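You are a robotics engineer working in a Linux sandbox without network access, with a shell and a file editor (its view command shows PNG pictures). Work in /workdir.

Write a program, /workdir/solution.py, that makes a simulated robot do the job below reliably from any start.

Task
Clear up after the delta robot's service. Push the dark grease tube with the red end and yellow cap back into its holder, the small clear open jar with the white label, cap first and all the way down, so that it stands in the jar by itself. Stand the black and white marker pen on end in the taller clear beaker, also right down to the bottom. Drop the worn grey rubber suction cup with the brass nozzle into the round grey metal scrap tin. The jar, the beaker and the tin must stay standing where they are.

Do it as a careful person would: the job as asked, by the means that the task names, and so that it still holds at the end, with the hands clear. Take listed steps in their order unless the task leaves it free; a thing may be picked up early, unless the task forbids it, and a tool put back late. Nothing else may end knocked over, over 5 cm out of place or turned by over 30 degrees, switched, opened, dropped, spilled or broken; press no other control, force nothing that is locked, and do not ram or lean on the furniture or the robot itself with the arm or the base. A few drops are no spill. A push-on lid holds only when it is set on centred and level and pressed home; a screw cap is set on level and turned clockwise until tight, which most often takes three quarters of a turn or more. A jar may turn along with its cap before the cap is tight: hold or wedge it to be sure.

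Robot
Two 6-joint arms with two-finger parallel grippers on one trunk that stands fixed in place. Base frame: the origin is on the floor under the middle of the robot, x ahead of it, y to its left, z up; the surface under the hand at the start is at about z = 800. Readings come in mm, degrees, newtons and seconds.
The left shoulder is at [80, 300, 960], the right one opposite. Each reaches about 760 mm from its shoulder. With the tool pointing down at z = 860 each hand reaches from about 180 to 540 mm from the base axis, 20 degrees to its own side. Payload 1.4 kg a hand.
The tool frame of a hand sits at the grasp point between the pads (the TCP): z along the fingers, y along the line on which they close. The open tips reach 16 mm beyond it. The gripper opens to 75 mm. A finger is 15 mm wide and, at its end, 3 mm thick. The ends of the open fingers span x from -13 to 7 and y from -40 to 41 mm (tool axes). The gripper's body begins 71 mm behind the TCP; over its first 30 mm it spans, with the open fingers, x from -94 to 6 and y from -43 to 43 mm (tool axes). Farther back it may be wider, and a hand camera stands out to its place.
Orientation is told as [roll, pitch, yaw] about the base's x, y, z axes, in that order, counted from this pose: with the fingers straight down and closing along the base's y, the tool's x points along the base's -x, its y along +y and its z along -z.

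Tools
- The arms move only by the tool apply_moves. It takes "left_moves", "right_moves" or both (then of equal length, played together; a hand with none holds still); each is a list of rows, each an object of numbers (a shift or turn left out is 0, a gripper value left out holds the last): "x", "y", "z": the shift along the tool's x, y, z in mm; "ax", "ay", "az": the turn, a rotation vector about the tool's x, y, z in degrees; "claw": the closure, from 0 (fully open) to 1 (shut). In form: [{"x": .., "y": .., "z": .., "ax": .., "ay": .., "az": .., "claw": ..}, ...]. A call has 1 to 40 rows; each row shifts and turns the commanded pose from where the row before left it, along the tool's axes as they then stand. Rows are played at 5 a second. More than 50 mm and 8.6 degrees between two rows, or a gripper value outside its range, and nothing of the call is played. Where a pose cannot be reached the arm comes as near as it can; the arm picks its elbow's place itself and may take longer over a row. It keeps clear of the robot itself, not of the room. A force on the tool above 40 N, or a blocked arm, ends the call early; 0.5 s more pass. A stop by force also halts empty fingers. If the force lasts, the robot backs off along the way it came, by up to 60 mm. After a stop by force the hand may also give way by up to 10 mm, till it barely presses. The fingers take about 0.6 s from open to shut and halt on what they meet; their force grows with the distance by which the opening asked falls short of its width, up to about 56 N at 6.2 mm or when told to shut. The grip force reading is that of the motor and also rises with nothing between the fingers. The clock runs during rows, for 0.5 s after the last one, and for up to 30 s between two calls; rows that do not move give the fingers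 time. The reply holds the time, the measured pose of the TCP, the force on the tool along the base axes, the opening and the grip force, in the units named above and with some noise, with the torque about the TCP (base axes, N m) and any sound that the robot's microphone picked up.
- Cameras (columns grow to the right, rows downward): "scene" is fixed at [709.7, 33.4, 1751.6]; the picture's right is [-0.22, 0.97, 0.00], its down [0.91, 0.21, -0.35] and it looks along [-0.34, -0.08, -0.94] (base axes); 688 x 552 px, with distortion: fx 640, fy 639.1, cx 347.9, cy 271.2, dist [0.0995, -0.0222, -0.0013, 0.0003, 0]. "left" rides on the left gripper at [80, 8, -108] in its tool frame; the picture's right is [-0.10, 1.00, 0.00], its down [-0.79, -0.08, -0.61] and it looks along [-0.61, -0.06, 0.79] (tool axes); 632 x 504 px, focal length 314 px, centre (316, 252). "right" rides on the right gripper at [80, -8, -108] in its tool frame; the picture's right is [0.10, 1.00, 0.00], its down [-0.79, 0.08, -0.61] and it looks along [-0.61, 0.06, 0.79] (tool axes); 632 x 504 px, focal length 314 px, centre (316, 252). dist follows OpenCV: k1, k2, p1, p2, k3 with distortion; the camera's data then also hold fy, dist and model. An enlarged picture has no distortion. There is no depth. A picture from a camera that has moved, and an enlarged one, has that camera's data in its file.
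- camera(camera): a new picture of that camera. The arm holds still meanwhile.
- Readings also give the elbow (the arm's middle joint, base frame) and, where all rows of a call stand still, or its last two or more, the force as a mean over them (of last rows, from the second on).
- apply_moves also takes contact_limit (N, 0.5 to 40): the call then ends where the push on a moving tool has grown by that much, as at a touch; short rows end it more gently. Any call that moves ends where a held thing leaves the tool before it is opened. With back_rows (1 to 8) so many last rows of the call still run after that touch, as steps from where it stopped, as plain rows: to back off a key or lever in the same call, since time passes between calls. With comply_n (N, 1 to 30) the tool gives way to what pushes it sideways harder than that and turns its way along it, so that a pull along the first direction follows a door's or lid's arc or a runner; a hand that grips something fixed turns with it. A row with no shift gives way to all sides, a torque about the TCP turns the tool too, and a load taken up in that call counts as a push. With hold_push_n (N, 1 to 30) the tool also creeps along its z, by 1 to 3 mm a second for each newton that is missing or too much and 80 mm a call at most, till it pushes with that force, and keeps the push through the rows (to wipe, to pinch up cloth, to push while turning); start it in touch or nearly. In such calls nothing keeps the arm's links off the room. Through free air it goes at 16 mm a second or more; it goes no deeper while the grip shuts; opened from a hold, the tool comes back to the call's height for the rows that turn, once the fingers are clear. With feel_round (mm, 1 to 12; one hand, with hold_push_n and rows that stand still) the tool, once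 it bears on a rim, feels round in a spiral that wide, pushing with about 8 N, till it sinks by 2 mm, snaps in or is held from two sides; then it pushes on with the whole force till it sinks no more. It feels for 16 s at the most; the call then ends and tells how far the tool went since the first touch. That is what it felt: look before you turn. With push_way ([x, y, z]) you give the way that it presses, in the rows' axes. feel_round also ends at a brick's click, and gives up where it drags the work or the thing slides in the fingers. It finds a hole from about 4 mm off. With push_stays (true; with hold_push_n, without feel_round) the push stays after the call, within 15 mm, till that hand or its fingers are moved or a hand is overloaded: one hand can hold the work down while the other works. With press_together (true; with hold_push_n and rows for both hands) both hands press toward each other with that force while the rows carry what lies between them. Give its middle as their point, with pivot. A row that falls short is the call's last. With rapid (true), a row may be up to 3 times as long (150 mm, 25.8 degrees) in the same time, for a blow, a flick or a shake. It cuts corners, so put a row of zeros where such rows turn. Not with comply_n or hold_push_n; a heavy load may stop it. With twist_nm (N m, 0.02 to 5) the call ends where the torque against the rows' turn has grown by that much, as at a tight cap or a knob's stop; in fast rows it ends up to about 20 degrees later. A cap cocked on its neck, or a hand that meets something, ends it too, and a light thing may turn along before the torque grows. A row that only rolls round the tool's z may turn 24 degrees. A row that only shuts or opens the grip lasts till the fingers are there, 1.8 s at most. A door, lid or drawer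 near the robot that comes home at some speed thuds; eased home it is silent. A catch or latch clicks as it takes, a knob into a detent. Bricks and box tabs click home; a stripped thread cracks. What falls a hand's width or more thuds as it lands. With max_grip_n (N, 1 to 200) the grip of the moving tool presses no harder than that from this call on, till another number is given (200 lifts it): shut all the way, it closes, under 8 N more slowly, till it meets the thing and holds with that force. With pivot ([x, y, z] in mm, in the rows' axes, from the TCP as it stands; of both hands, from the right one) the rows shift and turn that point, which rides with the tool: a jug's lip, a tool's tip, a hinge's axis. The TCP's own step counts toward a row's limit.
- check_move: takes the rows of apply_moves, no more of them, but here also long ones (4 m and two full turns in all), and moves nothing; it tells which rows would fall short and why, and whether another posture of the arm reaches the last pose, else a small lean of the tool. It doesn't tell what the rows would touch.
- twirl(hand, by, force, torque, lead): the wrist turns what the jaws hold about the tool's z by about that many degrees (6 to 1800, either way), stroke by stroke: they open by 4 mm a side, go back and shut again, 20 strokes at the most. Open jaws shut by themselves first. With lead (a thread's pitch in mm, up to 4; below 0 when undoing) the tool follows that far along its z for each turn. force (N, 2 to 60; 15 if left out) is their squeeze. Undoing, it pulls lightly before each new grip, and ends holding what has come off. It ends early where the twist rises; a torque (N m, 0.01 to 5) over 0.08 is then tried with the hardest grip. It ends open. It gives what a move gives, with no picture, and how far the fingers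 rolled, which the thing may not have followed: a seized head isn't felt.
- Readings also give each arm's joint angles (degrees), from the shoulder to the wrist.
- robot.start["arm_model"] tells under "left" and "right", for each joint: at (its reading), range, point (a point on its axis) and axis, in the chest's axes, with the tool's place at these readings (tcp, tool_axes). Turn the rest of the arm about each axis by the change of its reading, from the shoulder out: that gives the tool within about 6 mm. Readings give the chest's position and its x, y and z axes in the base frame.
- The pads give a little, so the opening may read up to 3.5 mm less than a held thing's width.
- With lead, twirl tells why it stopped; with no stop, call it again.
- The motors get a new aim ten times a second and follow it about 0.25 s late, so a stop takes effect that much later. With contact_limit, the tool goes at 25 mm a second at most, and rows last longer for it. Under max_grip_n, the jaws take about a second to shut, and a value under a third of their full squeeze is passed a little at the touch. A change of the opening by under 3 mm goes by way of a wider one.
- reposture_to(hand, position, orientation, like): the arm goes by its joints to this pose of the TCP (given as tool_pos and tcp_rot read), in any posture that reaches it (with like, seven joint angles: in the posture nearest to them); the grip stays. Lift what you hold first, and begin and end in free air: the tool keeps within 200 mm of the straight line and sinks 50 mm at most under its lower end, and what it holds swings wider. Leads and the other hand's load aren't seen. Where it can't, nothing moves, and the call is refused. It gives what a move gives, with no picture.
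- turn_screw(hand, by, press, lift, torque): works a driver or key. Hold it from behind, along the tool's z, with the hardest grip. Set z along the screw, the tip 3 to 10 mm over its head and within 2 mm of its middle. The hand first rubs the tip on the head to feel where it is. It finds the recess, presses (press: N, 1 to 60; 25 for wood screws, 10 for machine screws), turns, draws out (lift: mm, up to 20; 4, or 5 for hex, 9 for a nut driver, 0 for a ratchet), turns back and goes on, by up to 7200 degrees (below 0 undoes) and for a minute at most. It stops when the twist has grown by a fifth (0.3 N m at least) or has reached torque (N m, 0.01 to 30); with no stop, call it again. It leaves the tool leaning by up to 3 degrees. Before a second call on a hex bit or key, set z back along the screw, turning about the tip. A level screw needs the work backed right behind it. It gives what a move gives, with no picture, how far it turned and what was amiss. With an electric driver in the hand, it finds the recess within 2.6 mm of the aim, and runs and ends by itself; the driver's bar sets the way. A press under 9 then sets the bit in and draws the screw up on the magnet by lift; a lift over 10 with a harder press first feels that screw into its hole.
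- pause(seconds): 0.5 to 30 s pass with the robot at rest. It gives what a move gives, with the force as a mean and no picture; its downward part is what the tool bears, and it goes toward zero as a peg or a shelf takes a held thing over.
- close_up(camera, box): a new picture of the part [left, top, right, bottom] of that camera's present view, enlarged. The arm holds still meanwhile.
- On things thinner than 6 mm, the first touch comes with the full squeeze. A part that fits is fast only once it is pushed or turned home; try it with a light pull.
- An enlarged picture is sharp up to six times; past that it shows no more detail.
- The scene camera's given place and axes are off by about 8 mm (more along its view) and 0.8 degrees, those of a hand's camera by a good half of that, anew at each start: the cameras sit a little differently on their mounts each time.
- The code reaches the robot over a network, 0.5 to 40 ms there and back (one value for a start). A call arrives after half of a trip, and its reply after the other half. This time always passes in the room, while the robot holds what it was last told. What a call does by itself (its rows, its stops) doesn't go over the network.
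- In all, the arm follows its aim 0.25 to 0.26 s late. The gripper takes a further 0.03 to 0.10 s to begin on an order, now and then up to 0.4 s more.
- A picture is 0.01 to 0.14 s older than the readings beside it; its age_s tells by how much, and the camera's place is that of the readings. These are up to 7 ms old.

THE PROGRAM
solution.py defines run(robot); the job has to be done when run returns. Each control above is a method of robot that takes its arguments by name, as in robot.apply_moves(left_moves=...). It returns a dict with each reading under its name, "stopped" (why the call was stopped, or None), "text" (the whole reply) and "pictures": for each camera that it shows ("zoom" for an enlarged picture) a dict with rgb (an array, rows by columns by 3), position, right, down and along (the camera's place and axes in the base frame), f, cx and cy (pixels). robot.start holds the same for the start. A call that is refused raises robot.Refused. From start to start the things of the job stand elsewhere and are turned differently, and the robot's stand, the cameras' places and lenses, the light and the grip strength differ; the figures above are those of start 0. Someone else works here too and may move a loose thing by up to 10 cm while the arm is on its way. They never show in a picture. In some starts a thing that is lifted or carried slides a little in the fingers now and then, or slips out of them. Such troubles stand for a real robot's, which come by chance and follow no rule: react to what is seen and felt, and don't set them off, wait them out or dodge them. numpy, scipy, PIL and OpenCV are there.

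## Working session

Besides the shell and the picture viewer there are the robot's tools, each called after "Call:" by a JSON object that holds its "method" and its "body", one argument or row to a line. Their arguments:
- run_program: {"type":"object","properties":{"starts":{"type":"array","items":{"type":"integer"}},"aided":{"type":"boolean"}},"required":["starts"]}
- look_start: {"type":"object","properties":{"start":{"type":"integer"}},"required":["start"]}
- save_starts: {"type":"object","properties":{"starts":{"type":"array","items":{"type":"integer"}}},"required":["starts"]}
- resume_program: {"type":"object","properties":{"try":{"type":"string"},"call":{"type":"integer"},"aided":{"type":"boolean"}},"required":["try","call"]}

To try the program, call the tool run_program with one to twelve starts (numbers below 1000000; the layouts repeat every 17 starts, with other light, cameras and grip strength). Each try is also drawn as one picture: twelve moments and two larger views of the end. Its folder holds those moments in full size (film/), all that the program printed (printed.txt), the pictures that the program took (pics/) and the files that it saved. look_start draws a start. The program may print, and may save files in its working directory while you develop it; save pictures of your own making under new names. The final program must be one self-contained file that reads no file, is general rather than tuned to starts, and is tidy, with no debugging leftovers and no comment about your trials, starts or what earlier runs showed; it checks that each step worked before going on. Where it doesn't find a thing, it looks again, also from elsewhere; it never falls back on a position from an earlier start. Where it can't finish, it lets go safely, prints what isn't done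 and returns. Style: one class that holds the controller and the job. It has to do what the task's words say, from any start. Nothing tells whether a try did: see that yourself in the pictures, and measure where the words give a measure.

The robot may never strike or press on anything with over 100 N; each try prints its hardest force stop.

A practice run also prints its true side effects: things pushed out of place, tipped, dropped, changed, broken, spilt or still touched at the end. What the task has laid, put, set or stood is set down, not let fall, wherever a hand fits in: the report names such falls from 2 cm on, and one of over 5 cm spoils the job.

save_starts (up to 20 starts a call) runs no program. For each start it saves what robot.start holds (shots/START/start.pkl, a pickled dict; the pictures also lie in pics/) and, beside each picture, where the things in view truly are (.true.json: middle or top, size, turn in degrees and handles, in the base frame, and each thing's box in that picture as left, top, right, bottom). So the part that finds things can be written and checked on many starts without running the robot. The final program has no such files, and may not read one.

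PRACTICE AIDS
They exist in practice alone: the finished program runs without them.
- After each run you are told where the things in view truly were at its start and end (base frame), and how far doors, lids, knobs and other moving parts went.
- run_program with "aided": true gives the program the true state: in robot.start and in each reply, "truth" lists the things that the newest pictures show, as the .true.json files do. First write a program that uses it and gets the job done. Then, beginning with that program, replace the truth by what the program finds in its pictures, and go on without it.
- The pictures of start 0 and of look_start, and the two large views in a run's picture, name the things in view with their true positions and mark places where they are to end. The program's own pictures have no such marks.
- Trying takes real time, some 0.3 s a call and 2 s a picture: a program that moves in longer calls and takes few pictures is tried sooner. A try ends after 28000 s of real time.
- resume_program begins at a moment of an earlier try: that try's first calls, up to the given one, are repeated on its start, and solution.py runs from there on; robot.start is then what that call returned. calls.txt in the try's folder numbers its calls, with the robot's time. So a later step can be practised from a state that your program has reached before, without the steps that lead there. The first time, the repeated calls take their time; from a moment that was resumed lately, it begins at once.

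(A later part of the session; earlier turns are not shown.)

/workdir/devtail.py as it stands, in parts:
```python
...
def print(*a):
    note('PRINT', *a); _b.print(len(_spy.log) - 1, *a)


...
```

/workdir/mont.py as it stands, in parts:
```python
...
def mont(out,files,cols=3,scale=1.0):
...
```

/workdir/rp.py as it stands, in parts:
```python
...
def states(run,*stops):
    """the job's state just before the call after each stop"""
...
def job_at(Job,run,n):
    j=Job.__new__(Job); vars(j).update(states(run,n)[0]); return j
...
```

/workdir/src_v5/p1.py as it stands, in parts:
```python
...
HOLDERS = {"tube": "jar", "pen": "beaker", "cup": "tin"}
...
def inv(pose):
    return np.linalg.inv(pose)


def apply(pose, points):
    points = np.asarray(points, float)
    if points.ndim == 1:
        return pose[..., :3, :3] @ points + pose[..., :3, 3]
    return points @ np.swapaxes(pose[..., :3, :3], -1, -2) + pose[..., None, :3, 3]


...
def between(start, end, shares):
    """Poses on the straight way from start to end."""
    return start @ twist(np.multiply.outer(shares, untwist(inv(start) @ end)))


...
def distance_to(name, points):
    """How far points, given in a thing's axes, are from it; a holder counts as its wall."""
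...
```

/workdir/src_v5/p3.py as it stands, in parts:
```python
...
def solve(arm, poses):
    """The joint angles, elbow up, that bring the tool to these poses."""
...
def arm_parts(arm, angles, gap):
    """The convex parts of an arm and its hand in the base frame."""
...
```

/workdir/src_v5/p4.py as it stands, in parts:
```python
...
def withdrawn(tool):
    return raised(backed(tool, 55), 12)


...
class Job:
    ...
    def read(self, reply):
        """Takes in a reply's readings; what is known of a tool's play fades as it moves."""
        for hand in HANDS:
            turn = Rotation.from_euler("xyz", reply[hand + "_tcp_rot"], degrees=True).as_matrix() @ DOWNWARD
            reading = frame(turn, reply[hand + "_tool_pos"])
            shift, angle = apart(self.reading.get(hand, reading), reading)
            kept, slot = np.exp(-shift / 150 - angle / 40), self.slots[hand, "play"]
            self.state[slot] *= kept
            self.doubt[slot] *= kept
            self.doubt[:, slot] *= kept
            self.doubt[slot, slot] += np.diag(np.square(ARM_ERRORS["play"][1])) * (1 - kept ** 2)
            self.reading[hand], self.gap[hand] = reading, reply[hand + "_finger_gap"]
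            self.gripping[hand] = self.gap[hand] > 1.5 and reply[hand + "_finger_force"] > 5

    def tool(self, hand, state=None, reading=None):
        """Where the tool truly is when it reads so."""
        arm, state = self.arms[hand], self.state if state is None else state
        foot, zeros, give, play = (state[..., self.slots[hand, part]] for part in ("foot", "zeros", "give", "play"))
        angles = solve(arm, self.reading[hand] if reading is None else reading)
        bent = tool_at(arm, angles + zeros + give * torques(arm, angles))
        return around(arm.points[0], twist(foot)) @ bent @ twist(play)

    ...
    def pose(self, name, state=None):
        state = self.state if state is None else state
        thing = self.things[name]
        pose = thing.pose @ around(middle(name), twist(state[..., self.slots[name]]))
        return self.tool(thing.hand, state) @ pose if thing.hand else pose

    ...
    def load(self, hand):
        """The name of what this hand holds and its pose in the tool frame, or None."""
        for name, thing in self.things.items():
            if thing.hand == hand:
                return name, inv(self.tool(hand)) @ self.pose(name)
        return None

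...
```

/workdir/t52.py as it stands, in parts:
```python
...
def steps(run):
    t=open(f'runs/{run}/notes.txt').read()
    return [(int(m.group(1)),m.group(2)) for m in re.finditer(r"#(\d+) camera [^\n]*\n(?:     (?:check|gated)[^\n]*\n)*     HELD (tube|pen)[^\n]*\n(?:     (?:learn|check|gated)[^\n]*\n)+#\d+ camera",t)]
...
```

View /workdir/runs/035_start4083/film.png

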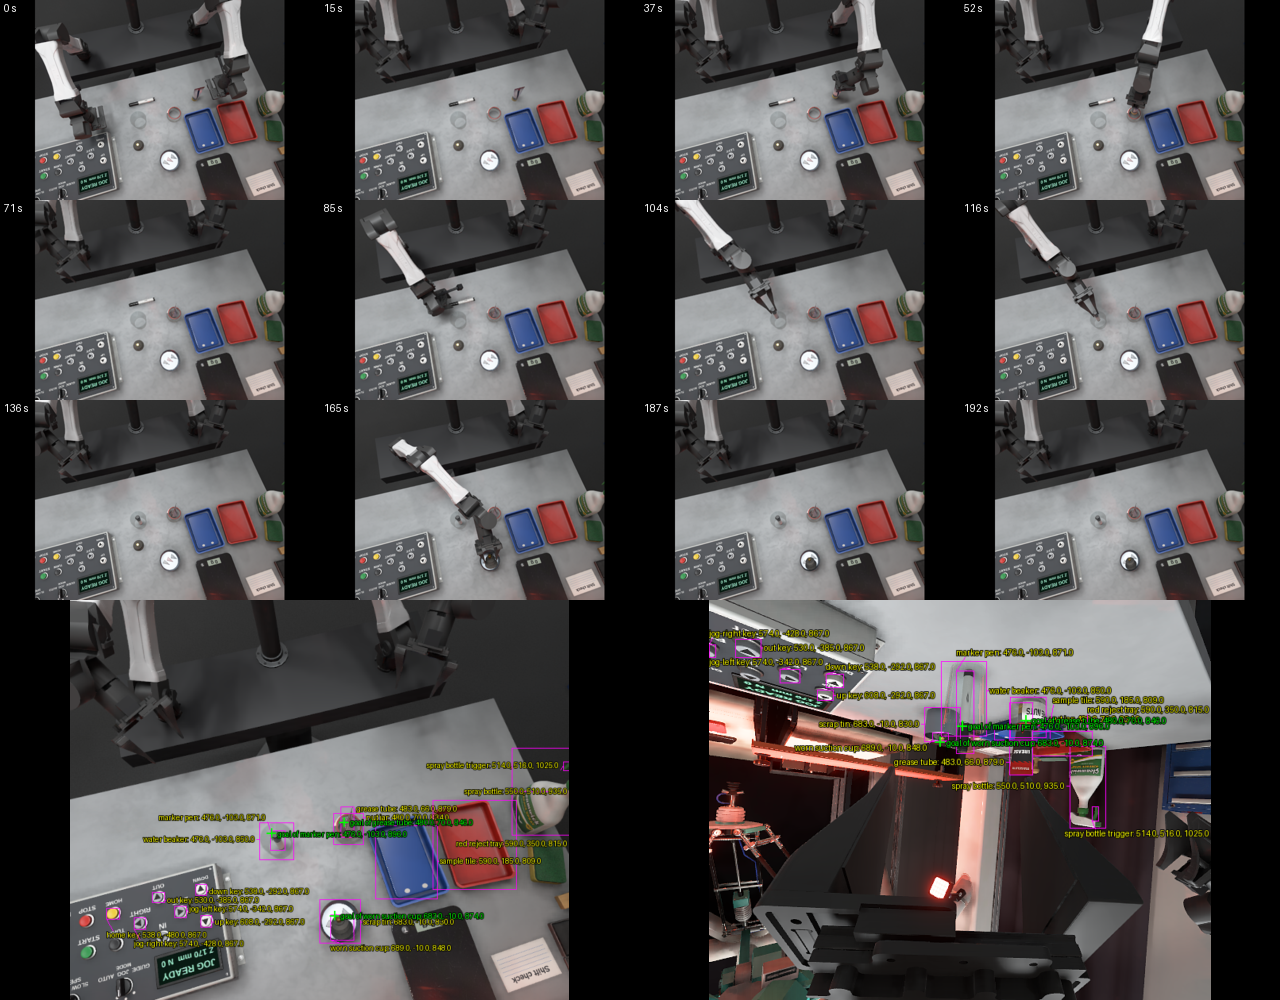

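Call:
{"method": "run_program", "body": {
  "starts": [4089,4090,4091,4092,4093,4094,4095,4096]
}}

```text
start 4089: the program ran to its end; ended at 251 s after 163 calls; force stops 0; side effects: none; picture: runs/036_start4089/film.png
truly, at the start (base frame, mm): grease tube middle [420.0, 200.0, 875.0], turned -90.0 degrees; nut jar middle [480.0, 70.0, 834.0], turned -90.0 degrees; worn suction cup middle [508.0, -186.0, 823.0], turned -127.0 degrees; scrap tin middle [663.0, -55.0, 830.0], turned -60.0 degrees; marker pen middle [370.0, -70.0, 809.0], turned -90.0 degrees; water beaker middle [515.0, -52.0, 850.0], turned -81.0 degrees; down key middle [538.0, -292.0, 867.0], slid to -0.0 (shut 0.0, open 4.0); out key middle [530.0, -385.0, 867.0], slid to -0.0 (shut 0.0, open 4.0); jog-left key middle [574.0, -342.0, 867.0], slid to -0.0 (shut 0.0, open 4.0); red reject tray middle [590.0, 350.0, 815.0], turned -93.0 degrees; up key middle [608.0, -292.0, 867.0], slid to -0.0 (shut 0.0, open 4.0); jog-right key middle [574.0, -428.0, 867.0], slid to -0.0 (shut 0.0, open 4.0); home key middle [538.0, -480.0, 867.0], slid to -0.0 (shut 0.0, open 4.0); sample tile middle [590.0, 185.0, 809.0], turned -89.0 degrees; blue tile tray middle [590.0, 185.0, 815.0], turned -88.0 degrees; in key middle [616.0, -385.0, 867.0], slid to -0.0 (shut 0.0, open 4.0)
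truly, at the end (base frame, mm): grease tube middle [483.0, 68.0, 879.0], turned -32.0 degrees; nut jar middle [480.0, 70.0, 834.0], turned -90.0 degrees; worn suction cup middle [670.0, -38.0, 837.0], turned -57.0 degrees; scrap tin middle [663.0, -55.0, 830.0], turned -60.0 degrees; marker pen middle [532.0, -48.0, 871.0], turned 2.0 degrees; water beaker middle [515.0, -52.0, 850.0], turned -81.0 degrees; down key middle [538.0, -292.0, 867.0], slid to -0.0 (shut 0.0, open 4.0); out key middle [530.0, -385.0, 867.0], slid to -0.0 (shut 0.0, open 4.0); spray bottle trigger middle [514.0, 516.0, 1025.0], turned to -0.0 degrees (shut 0.0, open 20.0); jog-left key middle [574.0, -342.0, 867.0], slid to -0.0 (shut 0.0, open 4.0); home key middle [538.0, -480.0, 867.0], slid to -0.0 (shut 0.0, open 4.0); up key middle [608.0, -292.0, 867.0], slid to -0.0 (shut 0.0, open 4.0); jog-right key middle [574.0, -428.0, 867.0], slid to -0.0 (shut 0.0, open 4.0); spray bottle middle [550.0, 510.0, 935.0], turned -10.0 degrees; red reject tray middle [590.0, 350.0, 815.0], turned -93.0 degrees; in key middle [616.0, -385.0, 867.0], slid to -0.0 (shut 0.0, open 4.0)
truly, parts that move: down key slides from 0 (shut) to 4 (open) mm: -0 at the start, -0 to -0 on the way, -0 at the end; out key slides from 0 (shut) to 4 (open) mm: -0 at the start, -0 to -0 on the way, -0 at the end; jog-left key slides from 0 (shut) to 4 (open) mm: -0 at the start, -0 to -0 on the way, -0 at the end; up key slides from 0 (shut) to 4 (open) mm: -0 at the start, -0 to -0 on the way, -0 at the end; jog-right key slides from 0 (shut) to 4 (open) mm: -0 at the start, -0 to -0 on the way, -0 at the end; home key slides from 0 (shut) to 4 (open) mm: -0 at the start, -0 to -0 on the way, -0 at the end; in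 key slides from 0 (shut) to 4 (open) mm: -0 at the start, -0 to -0 on the way, -0 at the end; cycle stop key slides from 0 (shut) to 4 (open) mm: -0 at the start, -0 to -0 on the way, -0 at the end

start 4090: the program ran to its end; ended at 197 s after 146 calls; force stops 0; side effects: none; picture: runs/036_start4090/film.png
truly, at the start (base frame, mm): grease tube middle [420.0, 200.0, 875.0], turned -90.0 degrees; nut jar middle [480.0, 70.0, 834.0], turned -90.0 degrees; worn suction cup middle [531.0, -172.0, 823.0], turned 27.0 degrees; scrap tin middle [708.0, -92.0, 830.0], turned -41.0 degrees; marker pen middle [370.0, -70.0, 809.0], turned -90.0 degrees; water beaker middle [509.0, -33.0, 850.0], turned -69.0 degrees; down key middle [538.0, -292.0, 867.0], slid to -0.0 (shut 0.0, open 4.0); out key middle [530.0, -385.0, 867.0], slid to -0.0 (shut 0.0, open 4.0); jog-left key middle [574.0, -342.0, 867.0], slid to -0.0 (shut 0.0, open 4.0); up key middle [608.0, -292.0, 867.0], slid to -0.0 (shut 0.0, open 4.0); red reject tray middle [590.0, 350.0, 815.0], turned -93.0 degrees; jog-right key middle [574.0, -428.0, 867.0], slid to -0.0 (shut 0.0, open 4.0); home key middle [538.0, -480.0, 867.0], slid to -0.0 (shut 0.0, open 4.0); in key middle [616.0, -385.0, 867.0], slid to -0.0 (shut 0.0, open 4.0); sample tile middle [590.0, 185.0, 809.0], turned -89.0 degrees; blue tile tray middle [590.0, 185.0, 815.0], turned -88.0 degrees
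truly, at the end (base frame, mm): grease tube middle [481.0, 69.0, 879.0], turned -30.0 degrees; nut jar middle [480.0, 70.0, 834.0], turned -90.0 degrees; worn suction cup middle [720.0, -94.0, 838.0], turned 53.0 degrees; scrap tin middle [708.0, -92.0, 830.0], turned -42.0 degrees; marker pen middle [512.0, -33.0, 871.0], turned 34.0 degrees; water beaker middle [509.0, -33.0, 850.0], turned -69.0 degrees; down key middle [538.0, -292.0, 867.0], slid to -0.0 (shut 0.0, open 4.0); out key middle [530.0, -385.0, 867.0], slid to -0.0 (shut 0.0, open 4.0); spray bottle trigger middle [514.0, 516.0, 1025.0], turned to -0.0 degrees (shut 0.0, open 20.0); jog-left key middle [574.0, -342.0, 867.0], slid to -0.0 (shut 0.0, open 4.0); home key middle [538.0, -480.0, 867.0], slid to -0.0 (shut 0.0, open 4.0); jog-right key middle [574.0, -428.0, 867.0], slid to -0.0 (shut 0.0, open 4.0); up key middle [608.0, -292.0, 867.0], slid to -0.0 (shut 0.0, open 4.0); spray bottle middle [550.0, 510.0, 935.0], turned -10.0 degrees; red reject tray middle [590.0, 350.0, 815.0], turned -93.0 degrees; in key middle [616.0, -385.0, 867.0], slid to -0.0 (shut 0.0, open 4.0)
truly, parts that move: down key slides from 0 (shut) to 4 (open) mm: -0 at the start, -0 to -0 on the way, -0 at the end; out key slides from 0 (shut) to 4 (open) mm: -0 at the start, -0 to -0 on the way, -0 at the end; jog-left key slides from 0 (shut) to 4 (open) mm: -0 at the start, -0 to -0 on the way, -0 at the end; up key slides from 0 (shut) to 4 (open) mm: -0 at the start, -0 to -0 on the way, -0 at the end; jog-right key slides from 0 (shut) to 4 (open) mm: -0 at the start, -0 to -0 on the way, -0 at the end; home key slides from 0 (shut) to 4 (open) mm: -0 at the start, -0 to -0 on the way, -0 at the end; in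 key slides from 0 (shut) to 4 (open) mm: -0 at the start, -0 to -0 on the way, -0 at the end; turn key slides from 0 (shut) to 4 (open) mm: -0 at the start, -0 to -0 on the way, -0 at the end

start 4091: the program ran to its end; ended at 215 s after 161 calls; force stops 0; side effects: none; picture: runs/036_start4091/film.png
truly, at the start (base frame, mm): grease tube middle [420.0, 250.0, 875.0], turned -90.0 degrees; nut jar middle [480.0, 120.0, 834.0], turned -90.0 degrees; worn suction cup middle [480.0, -153.0, 823.0], turned 41.0 degrees; scrap tin middle [647.0, 42.0, 830.0], turned -83.0 degrees; marker pen middle [370.0, -20.0, 809.0], turned -90.0 degrees; water beaker middle [598.0, -120.0, 850.0], turned -50.0 degrees; out key middle [530.0, -335.0, 867.0], slid to -0.0 (shut 0.0, open 4.0); down key middle [538.0, -242.0, 867.0], slid to -0.0 (shut 0.0, open 4.0); jog-left key middle [574.0, -292.0, 867.0], slid to -0.0 (shut 0.0, open 4.0); home key middle [538.0, -430.0, 867.0], slid to -0.0 (shut 0.0, open 4.0); up key middle [608.0, -242.0, 867.0], slid to -0.0 (shut 0.0, open 4.0); in key middle [616.0, -335.0, 867.0], slid to -0.0 (shut 0.0, open 4.0); cycle stop key middle [538.0, -485.0, 867.0], slid to -0.0 (shut 0.0, open 4.0); turn key middle [602.0, -430.0, 867.0], slid to -0.0 (shut 0.0, open 4.0); start key middle [602.0, -485.0, 867.0], slid to -0.0 (shut 0.0, open 4.0); reset key middle [538.0, -540.0, 867.0], slid to -0.0 (shut 0.0, open 4.0)
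truly, at the end (base frame, mm): grease tube middle [482.0, 120.0, 879.0], turned -19.0 degrees; nut jar middle [480.0, 120.0, 834.0], turned -90.0 degrees; worn suction cup middle [659.0, 47.0, 838.0], turned 116.0 degrees; scrap tin middle [647.0, 42.0, 830.0], turned -83.0 degrees; marker pen middle [598.0, -118.0, 871.0], turned -12.0 degrees; water beaker middle [592.0, -118.0, 850.0], turned -49.0 degrees; out key middle [530.0, -335.0, 867.0], slid to -0.0 (shut 0.0, open 4.0); down key middle [538.0, -242.0, 867.0], slid to -0.0 (shut 0.0, open 4.0); jog-left key middle [574.0, -292.0, 867.0], slid to -0.0 (shut 0.0, open 4.0); home key middle [538.0, -430.0, 867.0], slid to -0.0 (shut 0.0, open 4.0); jog-right key middle [574.0, -378.0, 867.0], slid to -0.0 (shut 0.0, open 4.0); cycle stop key middle [538.0, -485.0, 867.0], slid to -0.0 (shut 0.0, open 4.0); up key middle [608.0, -242.0, 867.0], slid to -0.0 (shut 0.0, open 4.0); spray bottle trigger middle [514.0, 566.0, 1025.0], turned to -0.0 degrees (shut 0.0, open 20.0); in key middle [616.0, -335.0, 867.0], slid to -0.0 (shut 0.0, open 4.0); sample tile middle [590.0, 235.0, 809.0], turned -89.0 degrees
truly, parts that move: out key slides from 0 (shut) to 4 (open) mm: -0 at the start, -0 to -0 on the way, -0 at the end; down key slides from 0 (shut) to 4 (open) mm: -0 at the start, -0 to -0 on the way, -0 at the end; jog-left key slides from 0 (shut) to 4 (open) mm: -0 at the start, -0 to -0 on the way, -0 at the end; home key slides from 0 (shut) to 4 (open) mm: -0 at the start, -0 to -0 on the way, -0 at the end; up key slides from 0 (shut) to 4 (open) mm: -0 at the start, -0 to -0 on the way, -0 at the end; in key slides from 0 (shut) to 4 (open) mm: -0 at the start, -0 to -0 on the way, -0 at the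 end; cycle stop key slides from 0 (shut) to 4 (open) mm: -0 at the start, -0 to -0 on the way, -0 at the end; turn key slides from 0 (shut) to 4 (open) mm: -0 at the start, -0 to -0 on the way, -0 at the end

start 4092: the program ran to its end; ended at 207 s after 157 calls; force stops 0; side effects: none; picture: runs/036_start4092/film.png
truly, at the start (base frame, mm): grease tube middle [420.0, 200.0, 875.0], turned -90.0 degrees; nut jar middle [480.0, 70.0, 834.0], turned -90.0 degrees; worn suction cup middle [549.0, -162.0, 823.0], turned -152.0 degrees; scrap tin middle [697.0, -98.0, 830.0], turned 7.0 degrees; marker pen middle [370.0, -70.0, 809.0], turned -90.0 degrees; water beaker middle [527.0, -23.0, 850.0], turned 8.0 degrees; down key middle [538.0, -292.0, 867.0], slid to -0.0 (shut 0.0, open 4.0); out key middle [530.0, -385.0, 867.0], slid to -0.0 (shut 0.0, open 4.0); jog-left key middle [574.0, -342.0, 867.0], slid to -0.0 (shut 0.0, open 4.0); red reject tray middle [590.0, 350.0, 815.0], turned -93.0 degrees; up key middle [608.0, -292.0, 867.0], slid to -0.0 (shut 0.0, open 4.0); jog-right key middle [574.0, -428.0, 867.0], slid to -0.0 (shut 0.0, open 4.0); home key middle [538.0, -480.0, 867.0], slid to -0.0 (shut 0.0, open 4.0); in key middle [616.0, -385.0, 867.0], slid to -0.0 (shut 0.0, open 4.0); sample tile middle [590.0, 185.0, 809.0], turned -89.0 degrees; blue tile tray middle [590.0, 185.0, 815.0], turned -88.0 degrees
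truly, at the end (base frame, mm): grease tube middle [481.0, 69.0, 879.0], turned -31.0 degrees; nut jar middle [480.0, 70.0, 834.0], turned -90.0 degrees; worn suction cup middle [715.0, -94.0, 838.0], turned -145.0 degrees; scrap tin middle [697.0, -98.0, 830.0], turned 7.0 degrees; marker pen middle [528.0, -23.0, 871.0], turned 31.0 degrees; water beaker middle [527.0, -23.0, 850.0], turned 8.0 degrees; down key middle [538.0, -292.0, 867.0], slid to -0.0 (shut 0.0, open 4.0); out key middle [530.0, -385.0, 867.0], slid to -0.0 (shut 0.0, open 4.0); spray bottle trigger middle [514.0, 516.0, 1025.0], turned to -0.0 degrees (shut 0.0, open 20.0); jog-left key middle [574.0, -342.0, 867.0], slid to -0.0 (shut 0.0, open 4.0); home key middle [538.0, -480.0, 867.0], slid to -0.0 (shut 0.0, open 4.0); jog-right key middle [574.0, -428.0, 867.0], slid to -0.0 (shut 0.0, open 4.0); up key middle [608.0, -292.0, 867.0], slid to -0.0 (shut 0.0, open 4.0); spray bottle middle [550.0, 510.0, 935.0], turned -10.0 degrees; red reject tray middle [590.0, 350.0, 815.0], turned -93.0 degrees; sample tile middle [590.0, 185.0, 809.0], turned -89.0 degrees
truly, parts that move: down key slides from 0 (shut) to 4 (open) mm: -0 at the start, -0 to -0 on the way, -0 at the end; out key slides from 0 (shut) to 4 (open) mm: -0 at the start, -0 to -0 on the way, -0 at the end; jog-left key slides from 0 (shut) to 4 (open) mm: -0 at the start, -0 to -0 on the way, -0 at the end; up key slides from 0 (shut) to 4 (open) mm: -0 at the start, -0 to -0 on the way, -0 at the end; jog-right key slides from 0 (shut) to 4 (open) mm: -0 at the start, -0 to -0 on the way, -0 at the end; home key slides from 0 (shut) to 4 (open) mm: -0 at the start, -0 to -0 on the way, -0 at the end; in key slides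 from 0 (shut) to 4 (open) mm: -0 at the start, -0 to -0 on the way, -0 at the end; turn key slides from 0 (shut) to 4 (open) mm: -0 at the start, -0 to -0 on the way, -0 at the end

start 4093: the program ran to its end; ended at 211 s after 156 calls; force stops 0; side effects: none; picture: runs/036_start4093/film.png
truly, at the start (base frame, mm): grease tube middle [470.0, 200.0, 875.0], turned -90.0 degrees; nut jar middle [530.0, 70.0, 834.0], turned -90.0 degrees; worn suction cup middle [584.0, -180.0, 823.0], turned 51.0 degrees; scrap tin middle [711.0, -36.0, 830.0], turned -46.0 degrees; marker pen middle [420.0, -70.0, 809.0], turned -90.0 degrees; water beaker middle [576.0, -35.0, 850.0], turned -43.0 degrees; down key middle [588.0, -292.0, 867.0], slid to -0.0 (shut 0.0, open 4.0); jog-left key middle [624.0, -342.0, 867.0], slid to -0.0 (shut 0.0, open 4.0); jog-right key middle [624.0, -428.0, 867.0], slid to -0.0 (shut 0.0, open 4.0); red reject tray middle [640.0, 350.0, 815.0], turned -93.0 degrees; home key middle [588.0, -480.0, 867.0], slid to -0.0 (shut 0.0, open 4.0); up key middle [658.0, -292.0, 867.0], slid to -0.0 (shut 0.0, open 4.0); sample tile middle [640.0, 185.0, 809.0], turned -89.0 degrees; in key middle [666.0, -385.0, 867.0], slid to -0.0 (shut 0.0, open 4.0); blue tile tray middle [640.0, 185.0, 815.0], turned -88.0 degrees; spray bottle middle [600.0, 510.0, 935.0], turned -10.0 degrees
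truly, at the end (base frame, mm): grease tube middle [532.0, 66.0, 879.0], turned -30.0 degrees; nut jar middle [530.0, 70.0, 834.0], turned -90.0 degrees; worn suction cup middle [720.0, -27.0, 838.0], turned 108.0 degrees; scrap tin middle [711.0, -36.0, 830.0], turned -46.0 degrees; marker pen middle [575.0, -34.0, 871.0], turned 35.0 degrees; water beaker middle [576.0, -35.0, 850.0], turned -43.0 degrees; down key middle [588.0, -292.0, 867.0], slid to -0.0 (shut 0.0, open 4.0); out key middle [580.0, -385.0, 867.0], slid to -0.0 (shut 0.0, open 4.0); spray bottle trigger middle [564.0, 516.0, 1025.0], turned to -0.0 degrees (shut 0.0, open 20.0); jog-left key middle [624.0, -342.0, 867.0], slid to -0.0 (shut 0.0, open 4.0); home key middle [588.0, -480.0, 867.0], slid to -0.0 (shut 0.0, open 4.0); jog-right key middle [624.0, -428.0, 867.0], slid to -0.0 (shut 0.0, open 4.0); up key middle [658.0, -292.0, 867.0], slid to -0.0 (shut 0.0, open 4.0); spray bottle middle [600.0, 510.0, 935.0], turned -10.0 degrees; cycle stop key middle [588.0, -535.0, 867.0], slid to -0.0 (shut 0.0, open 4.0); in key middle [666.0, -385.0, 867.0], slid to -0.0 (shut 0.0, open 4.0)
truly, parts that move: down key slides from 0 (shut) to 4 (open) mm: -0 at the start, -0 to -0 on the way, -0 at the end; jog-left key slides from 0 (shut) to 4 (open) mm: -0 at the start, -0 to -0 on the way, -0 at the end; jog-right key slides from 0 (shut) to 4 (open) mm: -0 at the start, -0 to -0 on the way, -0 at the end; home key slides from 0 (shut) to 4 (open) mm: -0 at the start, -0 to -0 on the way, -0 at the end; up key slides from 0 (shut) to 4 (open) mm: -0 at the start, -0 to -0 on the way, -0 at the end; in key slides from 0 (shut) to 4 (open) mm: -0 at the start, -0 to -0 on the way, -0 at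 the end; cycle stop key slides from 0 (shut) to 4 (open) mm: -0 at the start, -0 to -0 on the way, -0 at the end; turn key slides from 0 (shut) to 4 (open) mm: -0 at the start, -0 to -0 on the way, -0 at the end

start 4094: the program ran to its end; ended at 211 s after 156 calls; force stops 0; side effects: none; picture: runs/036_start4094/film.png
truly, at the start (base frame, mm): grease tube middle [420.0, 200.0, 875.0], turned -90.0 degrees; nut jar middle [480.0, 70.0, 834.0], turned -90.0 degrees; worn suction cup middle [539.0, -204.0, 823.0], turned 130.0 degrees; scrap tin middle [616.0, -93.0, 830.0], turned 4.0 degrees; marker pen middle [370.0, -70.0, 809.0], turned -90.0 degrees; water beaker middle [479.0, -96.0, 850.0], turned 101.0 degrees; down key middle [538.0, -292.0, 867.0], slid to -0.0 (shut 0.0, open 4.0); jog-left key middle [574.0, -342.0, 867.0], slid to -0.0 (shut 0.0, open 4.0); up key middle [608.0, -292.0, 867.0], slid to -0.0 (shut 0.0, open 4.0); red reject tray middle [590.0, 350.0, 815.0], turned -93.0 degrees; home key middle [538.0, -480.0, 867.0], slid to -0.0 (shut 0.0, open 4.0); sample tile middle [590.0, 185.0, 809.0], turned -89.0 degrees; blue tile tray middle [590.0, 185.0, 815.0], turned -88.0 degrees; spray bottle middle [550.0, 510.0, 935.0], turned -10.0 degrees; turn key middle [602.0, -480.0, 867.0], slid to -0.0 (shut 0.0, open 4.0); cycle stop key middle [538.0, -535.0, 867.0], slid to -0.0 (shut 0.0, open 4.0)
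truly, at the end (base frame, mm): grease tube middle [485.0, 67.0, 879.0], turned -29.0 degrees; nut jar middle [480.0, 70.0, 834.0], turned -90.0 degrees; worn suction cup middle [634.0, -95.0, 838.0], turned 43.0 degrees; scrap tin middle [616.0, -93.0, 830.0], turned 4.0 degrees; marker pen middle [484.0, -95.0, 871.0], turned 34.0 degrees; water beaker middle [479.0, -96.0, 850.0], turned 101.0 degrees; down key middle [538.0, -292.0, 867.0], slid to -0.0 (shut 0.0, open 4.0); out key middle [530.0, -385.0, 867.0], slid to -0.0 (shut 0.0, open 4.0); jog-left key middle [574.0, -342.0, 867.0], slid to -0.0 (shut 0.0, open 4.0); spray bottle trigger middle [514.0, 516.0, 1025.0], turned to -0.0 degrees (shut 0.0, open 20.0); home key middle [538.0, -480.0, 867.0], slid to -0.0 (shut 0.0, open 4.0); up key middle [608.0, -292.0, 867.0], slid to -0.0 (shut 0.0, open 4.0); jog-right key middle [574.0, -428.0, 867.0], slid to -0.0 (shut 0.0, open 4.0); spray bottle middle [550.0, 510.0, 935.0], turned -10.0 degrees; in key middle [616.0, -385.0, 867.0], slid to -0.0 (shut 0.0, open 4.0); red reject tray middle [590.0, 350.0, 815.0], turned -93.0 degrees
truly, parts that move: down key slides from 0 (shut) to 4 (open) mm: -0 at the start, -0 to -0 on the way, -0 at the end; jog-left key slides from 0 (shut) to 4 (open) mm: -0 at the start, -0 to -0 on the way, -0 at the end; up key slides from 0 (shut) to 4 (open) mm: -0 at the start, -0 to -0 on the way, -0 at the end; home key slides from 0 (shut) to 4 (open) mm: -0 at the start, -0 to -0 on the way, -0 at the end; turn key slides from 0 (shut) to 4 (open) mm: -0 at the start, -0 to -0 on the way, -0 at the end; cycle stop key slides from 0 (shut) to 4 (open) mm: -0 at the start, -0 to -0 on the way, -0 at the end; start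 key slides from 0 (shut) to 4 (open) mm: -0 at the start, -0 to -0 on the way, -0 at the end; out key slides from 0 (shut) to 4 (open) mm: -0 at the start, -0 to -0 on the way, -0 at the end

start 4095: the program ran to its end; ended at 211 s after 157 calls; force stops 0; side effects: none; picture: runs/036_start4095/film.png
truly, at the start (base frame, mm): grease tube middle [420.0, 250.0, 875.0], turned -90.0 degrees; nut jar middle [480.0, 120.0, 834.0], turned -90.0 degrees; worn suction cup middle [546.0, -134.0, 823.0], turned -4.0 degrees; scrap tin middle [699.0, -31.0, 830.0], turned 68.0 degrees; marker pen middle [370.0, -20.0, 809.0], turned -90.0 degrees; water beaker middle [480.0, 4.0, 850.0], turned 67.0 degrees; out key middle [530.0, -335.0, 867.0], slid to -0.0 (shut 0.0, open 4.0); down key middle [538.0, -242.0, 867.0], slid to -0.0 (shut 0.0, open 4.0); jog-left key middle [574.0, -292.0, 867.0], slid to -0.0 (shut 0.0, open 4.0); home key middle [538.0, -430.0, 867.0], slid to -0.0 (shut 0.0, open 4.0); jog-right key middle [574.0, -378.0, 867.0], slid to -0.0 (shut 0.0, open 4.0); up key middle [608.0, -242.0, 867.0], slid to -0.0 (shut 0.0, open 4.0); in key middle [616.0, -335.0, 867.0], slid to -0.0 (shut 0.0, open 4.0); cycle stop key middle [538.0, -485.0, 867.0], slid to -0.0 (shut 0.0, open 4.0); turn key middle [602.0, -430.0, 867.0], slid to -0.0 (shut 0.0, open 4.0); start key middle [602.0, -485.0, 867.0], slid to -0.0 (shut 0.0, open 4.0)
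truly, at the end (base frame, mm): grease tube middle [482.0, 119.0, 879.0], turned -19.0 degrees; nut jar middle [480.0, 120.0, 834.0], turned -90.0 degrees; worn suction cup middle [711.0, -26.0, 838.0], turned 17.0 degrees; scrap tin middle [699.0, -31.0, 830.0], turned 68.0 degrees; marker pen middle [479.0, 6.0, 871.0], turned 37.0 degrees; water beaker middle [480.0, 4.0, 850.0], turned 67.0 degrees; out key middle [530.0, -335.0, 867.0], slid to -0.0 (shut 0.0, open 4.0); down key middle [538.0, -242.0, 867.0], slid to -0.0 (shut 0.0, open 4.0); jog-left key middle [574.0, -292.0, 867.0], slid to -0.0 (shut 0.0, open 4.0); home key middle [538.0, -430.0, 867.0], slid to -0.0 (shut 0.0, open 4.0); jog-right key middle [574.0, -378.0, 867.0], slid to -0.0 (shut 0.0, open 4.0); cycle stop key middle [538.0, -485.0, 867.0], slid to -0.0 (shut 0.0, open 4.0); up key middle [608.0, -242.0, 867.0], slid to -0.0 (shut 0.0, open 4.0); spray bottle trigger middle [514.0, 566.0, 1025.0], turned to -0.0 degrees (shut 0.0, open 20.0); in key middle [616.0, -335.0, 867.0], slid to -0.0 (shut 0.0, open 4.0); sample tile middle [590.0, 235.0, 809.0], turned -89.0 degrees
truly, parts that move: out key slides from 0 (shut) to 4 (open) mm: -0 at the start, -0 to -0 on the way, -0 at the end; down key slides from 0 (shut) to 4 (open) mm: -0 at the start, -0 to -0 on the way, -0 at the end; jog-left key slides from 0 (shut) to 4 (open) mm: -0 at the start, -0 to -0 on the way, -0 at the end; home key slides from 0 (shut) to 4 (open) mm: -0 at the start, -0 to -0 on the way, -0 at the end; jog-right key slides from 0 (shut) to 4 (open) mm: -0 at the start, -0 to -0 on the way, -0 at the end; up key slides from 0 (shut) to 4 (open) mm: -0 at the start, -0 to -0 on the way, -0 at the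 end; in key slides from 0 (shut) to 4 (open) mm: -0 at the start, -0 to -0 on the way, -0 at the end; cycle stop key slides from 0 (shut) to 4 (open) mm: -0 at the start, -0 to -0 on the way, -0 at the end

start 4096: the program ran to its end; ended at 211 s after 154 calls; force stops 0; side effects: none; picture: runs/036_start4096/film.png
truly, at the start (base frame, mm): grease tube middle [420.0, 200.0, 875.0], turned -90.0 degrees; nut jar middle [480.0, 70.0, 834.0], turned -90.0 degrees; worn suction cup middle [515.0, -201.0, 823.0], turned 109.0 degrees; scrap tin middle [713.0, -83.0, 830.0], turned 61.0 degrees; marker pen middle [370.0, -70.0, 809.0], turned -90.0 degrees; water beaker middle [519.0, -67.0, 850.0], turned 26.0 degrees; down key middle [538.0, -292.0, 867.0], slid to -0.0 (shut 0.0, open 4.0); out key middle [530.0, -385.0, 867.0], slid to -0.0 (shut 0.0, open 4.0); jog-left key middle [574.0, -342.0, 867.0], slid to -0.0 (shut 0.0, open 4.0); up key middle [608.0, -292.0, 867.0], slid to -0.0 (shut 0.0, open 4.0); red reject tray middle [590.0, 350.0, 815.0], turned -93.0 degrees; jog-right key middle [574.0, -428.0, 867.0], slid to -0.0 (shut 0.0, open 4.0); home key middle [538.0, -480.0, 867.0], slid to -0.0 (shut 0.0, open 4.0); in key middle [616.0, -385.0, 867.0], slid to -0.0 (shut 0.0, open 4.0); sample tile middle [590.0, 185.0, 809.0], turned -89.0 degrees; blue tile tray middle [590.0, 185.0, 815.0], turned -88.0 degrees
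truly, at the end (base frame, mm): grease tube middle [484.0, 68.0, 879.0], turned -30.0 degrees; nut jar middle [480.0, 70.0, 834.0], turned -90.0 degrees; worn suction cup middle [725.0, -84.0, 838.0], turned -170.0 degrees; scrap tin middle [714.0, -83.0, 830.0], turned 61.0 degrees; marker pen middle [521.0, -64.0, 871.0], turned 34.0 degrees; water beaker middle [519.0, -67.0, 850.0], turned 26.0 degrees; down key middle [538.0, -292.0, 867.0], slid to -0.0 (shut 0.0, open 4.0); out key middle [530.0, -385.0, 867.0], slid to -0.0 (shut 0.0, open 4.0); spray bottle trigger middle [514.0, 516.0, 1025.0], turned to -0.0 degrees (shut 0.0, open 20.0); jog-left key middle [574.0, -342.0, 867.0], slid to -0.0 (shut 0.0, open 4.0); home key middle [538.0, -480.0, 867.0], slid to -0.0 (shut 0.0, open 4.0); up key middle [608.0, -292.0, 867.0], slid to -0.0 (shut 0.0, open 4.0); jog-right key middle [574.0, -428.0, 867.0], slid to -0.0 (shut 0.0, open 4.0); spray bottle middle [550.0, 510.0, 935.0], turned -10.0 degrees; in key middle [616.0, -385.0, 867.0], slid to -0.0 (shut 0.0, open 4.0); red reject tray middle [590.0, 350.0, 815.0], turned -93.0 degrees
truly, parts that move: down key slides from 0 (shut) to 4 (open) mm: -0 at the start, -0 to -0 on the way, -0 at the end; out key slides from 0 (shut) to 4 (open) mm: -0 at the start, -0 to -0 on the way, -0 at the end; jog-left key slides from 0 (shut) to 4 (open) mm: -0 at the start, -0 to -0 on the way, -0 at the end; up key slides from 0 (shut) to 4 (open) mm: -0 at the start, -0 to -0 on the way, -0 at the end; jog-right key slides from 0 (shut) to 4 (open) mm: -0 at the start, -0 to -0 on the way, -0 at the end; home key slides from 0 (shut) to 4 (open) mm: -0 at the start, -0 to -0 on the way, -0 at the end; in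 key slides from 0 (shut) to 4 (open) mm: -0 at the start, -0 to -0 on the way, -0 at the end; turn key slides from 0 (shut) to 4 (open) mm: -0 at the start, -0 to -0 on the way, -0 at the end
```

```bash
cd /workdir && ls runs/036_start4091 && sed -n 58,110p runs/036_start4091/calls.txt | cut -c1-150; ls runs/036_start4091/pics | grep png | tr '\n' ' ' | cut -c1-1800; cat mont.py; cat runs/036_start4091/printed.txt runs/036_start4089/printed.txt
```

```text
calls.txt
film
film.png
pics
printed.txt
solution.py
58 82.7 s camera
59 83.5 s close_up
60 84.3 s camera
61 89.6 s apply_moves
62 89.6 s camera
63 91.4 s apply_moves
64 91.4 s camera
65 93.7 s apply_moves
66 94.6 s apply_moves
67 95.5 s apply_moves
68 96.4 s apply_moves
69 96.4 s camera
70 98.3 s apply_moves
71 99.3 s apply_moves
72 100.2 s apply_moves
73 101.1 s apply_moves
74 101.1 s camera
75 102.8 s apply_moves
76 103.7 s apply_moves
77 104.6 s apply_moves
78 105.5 s apply_moves
79 107.7 s apply_moves
80 109.7 s apply_moves
81 111.2 s apply_moves
82 111.2 s camera
83 111.2 s camera
84 111.3 s camera
85 121.2 s apply_moves
86 121.2 s camera
87 121.3 s camera
88 121.3 s camera
89 125.8 s apply_moves
90 127.1 s apply_moves
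91 128.0 s apply_moves
92 128.9 s apply_moves
93 128.9 s camera
94 129.0 s camera
95 129.1 s camera
96 133.3 s apply_moves
97 134.2 s apply_moves
98 135.1 s apply_moves
99 136.0 s apply_moves
100 136.0 s camera
101 136.1 s camera
102 136.1 s camera
103 141.2 s apply_moves
104 142.1 s apply_moves
105 143.4 s apply_moves
106 145.0 s apply_moves
107 146.9 s apply_moves
108 151.3 s apply_moves
109 151.3 s camera
110 151.8 s close_up
000_left.png 000_right.png 000_scene.png 006_scene.png 007_zoom.png 008_zoom.png 009_zoom.png 010_zoom.png 012_zoom.png 013_zoom.png 014_left.png 015_right.png 016_scene.png 018_left.png 019_left.png 026_left.png 029_left.png 034_left.png 035_right.png 036_scene.png 039_left.png 040_right.png 041_scene.png 047_left.png 048_right.png 049_scene.png 055_left.png 056_right.png 057_scene.png 069_scene.png 070_zoom.png 071_scene.png 074_right.png 076_right.png 082_right.png 088_right.png 097_right.png 098_left.png 099_scene.png 102_right.png 103_left.png 104_scene.png 110_right.png 111_left.png 112_scene.png 118_right.png 119_left.png 120_scene.png 129_scene.png 130_zoom.png 131_scene.png 134_right.png 135_right.png 140_right.png 143_right.png 148_right.png 149_left.png 150_scene.png 152_right.png 153_left.png 154_scene.png 160_right.png 161_left.png 162_scene.png 167_right.png 168_left.png 169_scene.png 177_scene.png 178_zoom.png 179_scene.png 180_zoom.png 181_scene.png 182_zoom.png 183_scene.png 184_zoom.png 
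import sys
from PIL import Image, ImageDraw
def mont(out,files,cols=3,scale=1.0):
    ims=[Image.open(f).convert('RGB') if isinstance(f,str) else Image.fromarray(f) for f in files]
    w=int(max(i.width for i in ims)*scale);h=int(max(i.height for i in ims)*scale)
    W=Image.new('RGB',(w*cols,h*((len(ims)+cols-1)//cols)))
    for k,i in enumerate(ims):
        i=i.resize((int(i.width*scale),int(i.height*scale)),Image.LANCZOS)
        if isinstance(files[k],str): ImageDraw.Draw(i).text((3,3),files[k].split('/')[-1],fill=(255,255,0))
        W.paste(i,((k%cols)*w,(k//cols)*h))
    W.save(out)
if __name__=='__main__': mont(sys.argv[1],sys.argv[4:],int(sys.argv[2]),float(sys.argv[3]))
```

```bash
cd /workdir && cat > crop.py <<'E'
import sys,json,numpy as np,glob
from PIL import Image,ImageDraw
from mont import mont
def crop(f,p,half=95,size=260):
    d=json.load(open(f[:-4]+'.json')); d=d.get('camera',d) if isinstance(d.get('camera'),dict) else d
    v=np.array(p)-d['position']; x,y,z=(v@np.array(d[k]) for k in('right','down','along'))
    u,w=d['f']*x/z+d['cx'],d['f']*y/z+d['cy']; h=half*d['f']/z
    i=Image.open(f).convert('RGB').crop([int(a) for a in(u-h,w-h,u+h,w+h)]).resize((size,size),Image.LANCZOS)
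    ImageDraw.Draw(i).text((3,3),f.split('/')[-1],fill=(255,255,0)); return np.array(i)
if __name__=='__main__':
    run,p,cols=sys.argv[1],eval(sys.argv[2]),int(sys.argv[3])
    mont('tmp/crop.png',[crop(glob.glob(f'runs/{run}/pics/{int(n):03d}_*.png')[0],p) for n in sys.argv[4:]],cols)
E
cat runs/036_start4091/pics/103_left.json | head -c 500; python3 crop.py 036_start4091 "(598,-120,880)" 5 99 104 112 120 129 98 103 111 119 149
```

```text
{"position": [152.7, 367.1, 1024.0], "right": [0.6258, 0.7751, 0.0875], "down": [-0.0419, -0.0786, 0.996], "along": [0.7789, -0.6269, -0.0167], "f": 314.3, "cx": 316.0, "cy": 252.0, "age_s": 0.125}
```

View /workdir/tmp/crop.png

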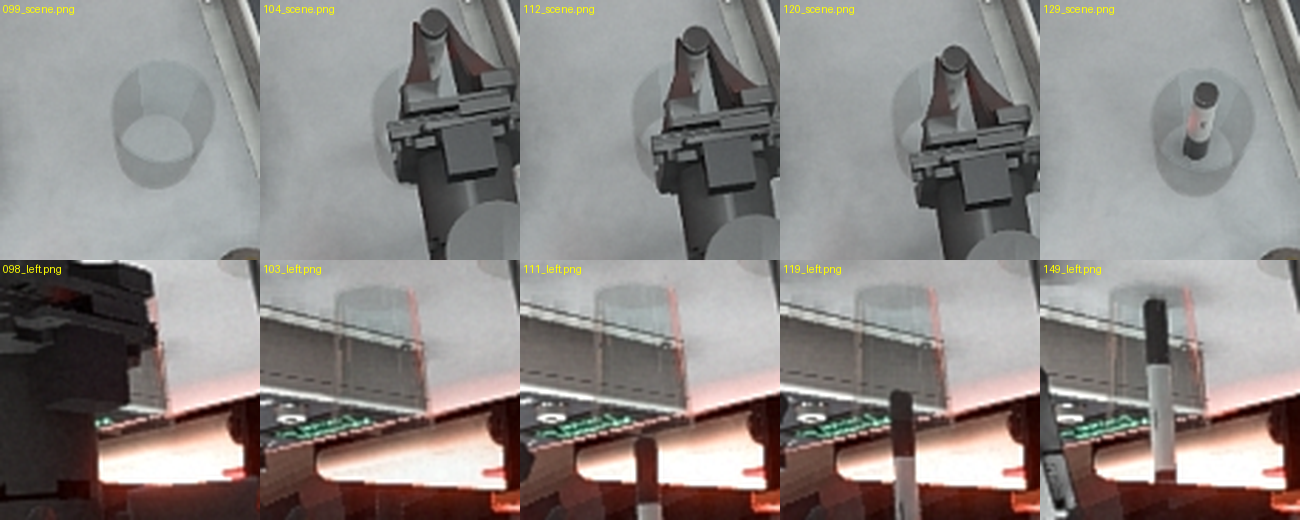

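```bash
cd /workdir && cat > t56.py <<'E'
import sys,re,glob,numpy as np,rp
from multiprocessing import Pool
from t52 import *
np.set_printoptions(precision=1,suppress=True,linewidth=200)
def one(run):
    t=open(f'runs/{run}/notes.txt').read(); L=rp.load(run)
    ev=[(m.group(1),int(m.group(2)),m.group(3)) for m in re.finditer(r"RELEASE (\w+)[^\n]*\n#(\d+) move (\w+)",t)]
    rp.states(run,*[n for _,n,_ in ev]); out=run[4:]
    for name,n,hand in ev:
        j=rp.job_at(Job,run,n); arm=j.arms[hand]; tool=j.tool(hand); H=HOLDERS[name]
        def room(T):
            b=np.concatenate(arm_parts(arm,solve(arm,T),j.gap[hand])); return (distance_to(H,apply(inv(j.pose(H)),b[:,:3]))-b[:,3]).min()
        way=between(tool,withdrawn(tool),np.linspace(0,1,12))
        d=np.subtract(L[n][2][hand+'_tool_pos'],L[n-1][2][hand+'_tool_pos'])
        out+=f" | {name} pitch {np.degrees(np.arccos(-tool[2,2])):.0f} room {room(tool):.0f} way {min(map(room,way)):.0f} sink {d[2]:.1f} lead {(j.aim[hand]-j.reading[hand])[2,3]:.0f}"
    return out
if __name__=='__main__':
    with Pool(2) as p:
        for o in p.imap(one,sorted(p.split('/')[1] for p in glob.glob('runs/034_*'))): print(o,flush=True)
E
OMP_NUM_THREADS=1 OPENBLAS_NUM_THREADS=1 timeout 560 python3 t56.py; grep "GRASP pen" runs/034_start3224/notes.txt
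```

```text
start3213 | tube pitch 40 room 24 way 24 sink -0.1 lead -7 | pen pitch 82 room 16 way 16 sink -0.6 lead -3 | cup pitch 60 room 20 way 20 sink 0.7 lead -5
start3214 | tube pitch 41 room 27 way 27 sink -2.1 lead -3 | pen pitch 80 room 16 way 16 sink -0.4 lead -6 | cup pitch 71 room 35 way 35 sink 1.1 lead 5
start3215 | tube pitch 40 room 22 way 22 sink -1.2 lead -6 | pen pitch 79 room 16 way 16 sink -0.5 lead -5 | cup pitch 70 room 20 way 20 sink 0.2 lead -3
start3216 | tube pitch 36 room 34 way 34 sink 0.0 lead -3 | pen pitch 89 room 13 way 13 sink -1.8 lead -4 | cup pitch 70 room 16 way 16 sink 1.0 lead -13
start3217 | tube pitch 41 room 23 way 23 sink -0.2 lead -1 | pen pitch 80 room 17 way 17 sink -0.5 lead -6 | cup pitch 60 room 17 way 17 sink -0.3 lead 1
start3218 | tube pitch 39 room 29 way 29 sink -0.1 lead -6 | pen pitch 80 room 17 way 17 sink -0.4 lead -4 | cup pitch 70 room 22 way 22 sink -1.8 lead 18
start3219 | tube pitch 41 room 23 way 23 sink -0.8 lead -4 | pen pitch 81 room 18 way 18 sink -0.2 lead -8 | cup pitch 70 room 13 way 13 sink -0.1 lead 2
start3220 | tube pitch 60 room 27 way 27 sink -2.2 lead -1 | pen pitch 64 room 16 way 16 sink -1.3 lead -6 | cup pitch 70 room 18 way 18 sink 0.3 lead 2
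start3221 | tube pitch 20 room 27 way 27 sink -0.1 lead -3 | pen pitch 70 room 17 way 17 sink 0.1 lead -4 | cup pitch 70 room 16 way 16 sink 0.2 lead 3
start3222 | tube pitch 41 room 27 way 27 sink -0.1 lead -5 | pen pitch 80 room 16 way 16 sink 0.2 lead -5 | cup pitch 70 room 17 way 17 sink 0.1 lead 8
start3223 | tube pitch 41 room 23 way 23 sink -0.4 lead -5 | pen pitch 65 room 19 way 19 sink -0.1 lead -6 | cup pitch 70 room 18 way 18 sink 0.6 lead -3
start3224 | tube pitch 60 room 28 way 28 sink -0.2 lead 1 | pen pitch 89 room 12 way 12 sink -2.1 lead -2 | cup pitch 70 room 19 way 19 sink 0.4 lead 4
GRASP pen {'cost': 13.2, 'hand': 'right', 'heading': 89.8, 'pitch': 0.0, 'roll': 0.0, 'hold': 117.0, 'gap': 48.0} [[  5.1 -10.    0.    0. ]] err [ 1.3 -3.2 -0.2] tilt 90/0
```

```bash
cd /workdir && cmp solution.py final_v5.py && cat > solution.py <<'E'
def run(robot):
    s = robot.start
    print({k: s[k] for k in ("time", "right_tool_pos", "right_force", "right_finger_gap")})
E
```

```text
(no output)
```

Call:
{"method": "resume_program", "body": {
  "try": "036_start4091",
  "call": 104
}}

```text
start 4091: the program ran to its end; ended at 142 s after 0 calls; force stops 0; side effects: marker is still touched; picture: runs/037_start4091/film.png
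truly, at the start (base frame, mm): grease tube middle [420.0, 250.0, 875.0], turned -90.0 degrees; nut jar middle [480.0, 120.0, 834.0], turned -90.0 degrees; worn suction cup middle [480.0, -153.0, 823.0], turned 41.0 degrees; scrap tin middle [647.0, 42.0, 830.0], turned -83.0 degrees; marker pen middle [370.0, -20.0, 809.0], turned -90.0 degrees; water beaker middle [598.0, -120.0, 850.0], turned -50.0 degrees; out key middle [530.0, -335.0, 867.0], slid to -0.0 (shut 0.0, open 4.0); down key middle [538.0, -242.0, 867.0], slid to -0.0 (shut 0.0, open 4.0); jog-left key middle [574.0, -292.0, 867.0], slid to -0.0 (shut 0.0, open 4.0); home key middle [538.0, -430.0, 867.0], slid to -0.0 (shut 0.0, open 4.0); up key middle [608.0, -242.0, 867.0], slid to -0.0 (shut 0.0, open 4.0); in key middle [616.0, -335.0, 867.0], slid to -0.0 (shut 0.0, open 4.0); cycle stop key middle [538.0, -485.0, 867.0], slid to -0.0 (shut 0.0, open 4.0); turn key middle [602.0, -430.0, 867.0], slid to -0.0 (shut 0.0, open 4.0); start key middle [602.0, -485.0, 867.0], slid to -0.0 (shut 0.0, open 4.0); reset key middle [538.0, -540.0, 867.0], slid to -0.0 (shut 0.0, open 4.0)
truly, at the end (base frame, mm): grease tube middle [482.0, 120.0, 879.0], turned -19.0 degrees; nut jar middle [480.0, 120.0, 834.0], turned -90.0 degrees; worn suction cup middle [480.0, -153.0, 823.0], turned 41.0 degrees; scrap tin middle [647.0, 42.0, 830.0], turned -83.0 degrees; marker pen middle [601.0, -121.0, 872.0], turned -49.0 degrees; water beaker middle [598.0, -120.0, 850.0], turned -50.0 degrees; up key middle [608.0, -242.0, 867.0], slid to -0.0 (shut 0.0, open 4.0); down key middle [538.0, -242.0, 867.0], slid to -0.0 (shut 0.0, open 4.0); jog-left key middle [574.0, -292.0, 867.0], slid to -0.0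 (shut 0.0, open 4.0); tile chip middle [626.0, 43.0, 809.0], turned -83.0 degrees; tile chip middle [647.0, 43.0, 809.0], turned -83.0 degrees; tile chip middle [669.0, 42.0, 809.0], turned -83.0 degrees; in key middle [616.0, -335.0, 867.0], slid to -0.0 (shut 0.0, open 4.0); out key middle [530.0, -335.0, 867.0], slid to -0.0 (shut 0.0, open 4.0); jog-right key middle [574.0, -378.0, 867.0], slid to -0.0 (shut 0.0, open 4.0); turn key middle [602.0, -430.0, 867.0], slid to -0.0 (shut 0.0, open 4.0)
truly, parts that move: out key slides from 0 (shut) to 4 (open) mm: -0 at the start, -0 to -0 on the way, -0 at the end; down key slides from 0 (shut) to 4 (open) mm: -0 at the start, -0 to -0 on the way, -0 at the end; jog-left key slides from 0 (shut) to 4 (open) mm: -0 at the start, -0 to -0 on the way, -0 at the end; home key slides from 0 (shut) to 4 (open) mm: -0 at the start, -0 to -0 on the way, -0 at the end; up key slides from 0 (shut) to 4 (open) mm: -0 at the start, -0 to -0 on the way, -0 at the end; in key slides from 0 (shut) to 4 (open) mm: -0 at the start, -0 to -0 on the way, -0 at the end; cycle stop key slides from 0 (shut) to 4 (open) mm: -0 at the start, -0 to -0 on the way, -0 at the end; turn key slides from 0 (shut) to 4 (open) mm: -0 at the start, -0 to -0 on the way, -0 at the end
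{'time': 142.1, 'right_tool_pos': [590.2, -119.3, 924.8], 'right_force': [0.7, 0.1, 2.6], 'right_finger_gap': 15.9}
```

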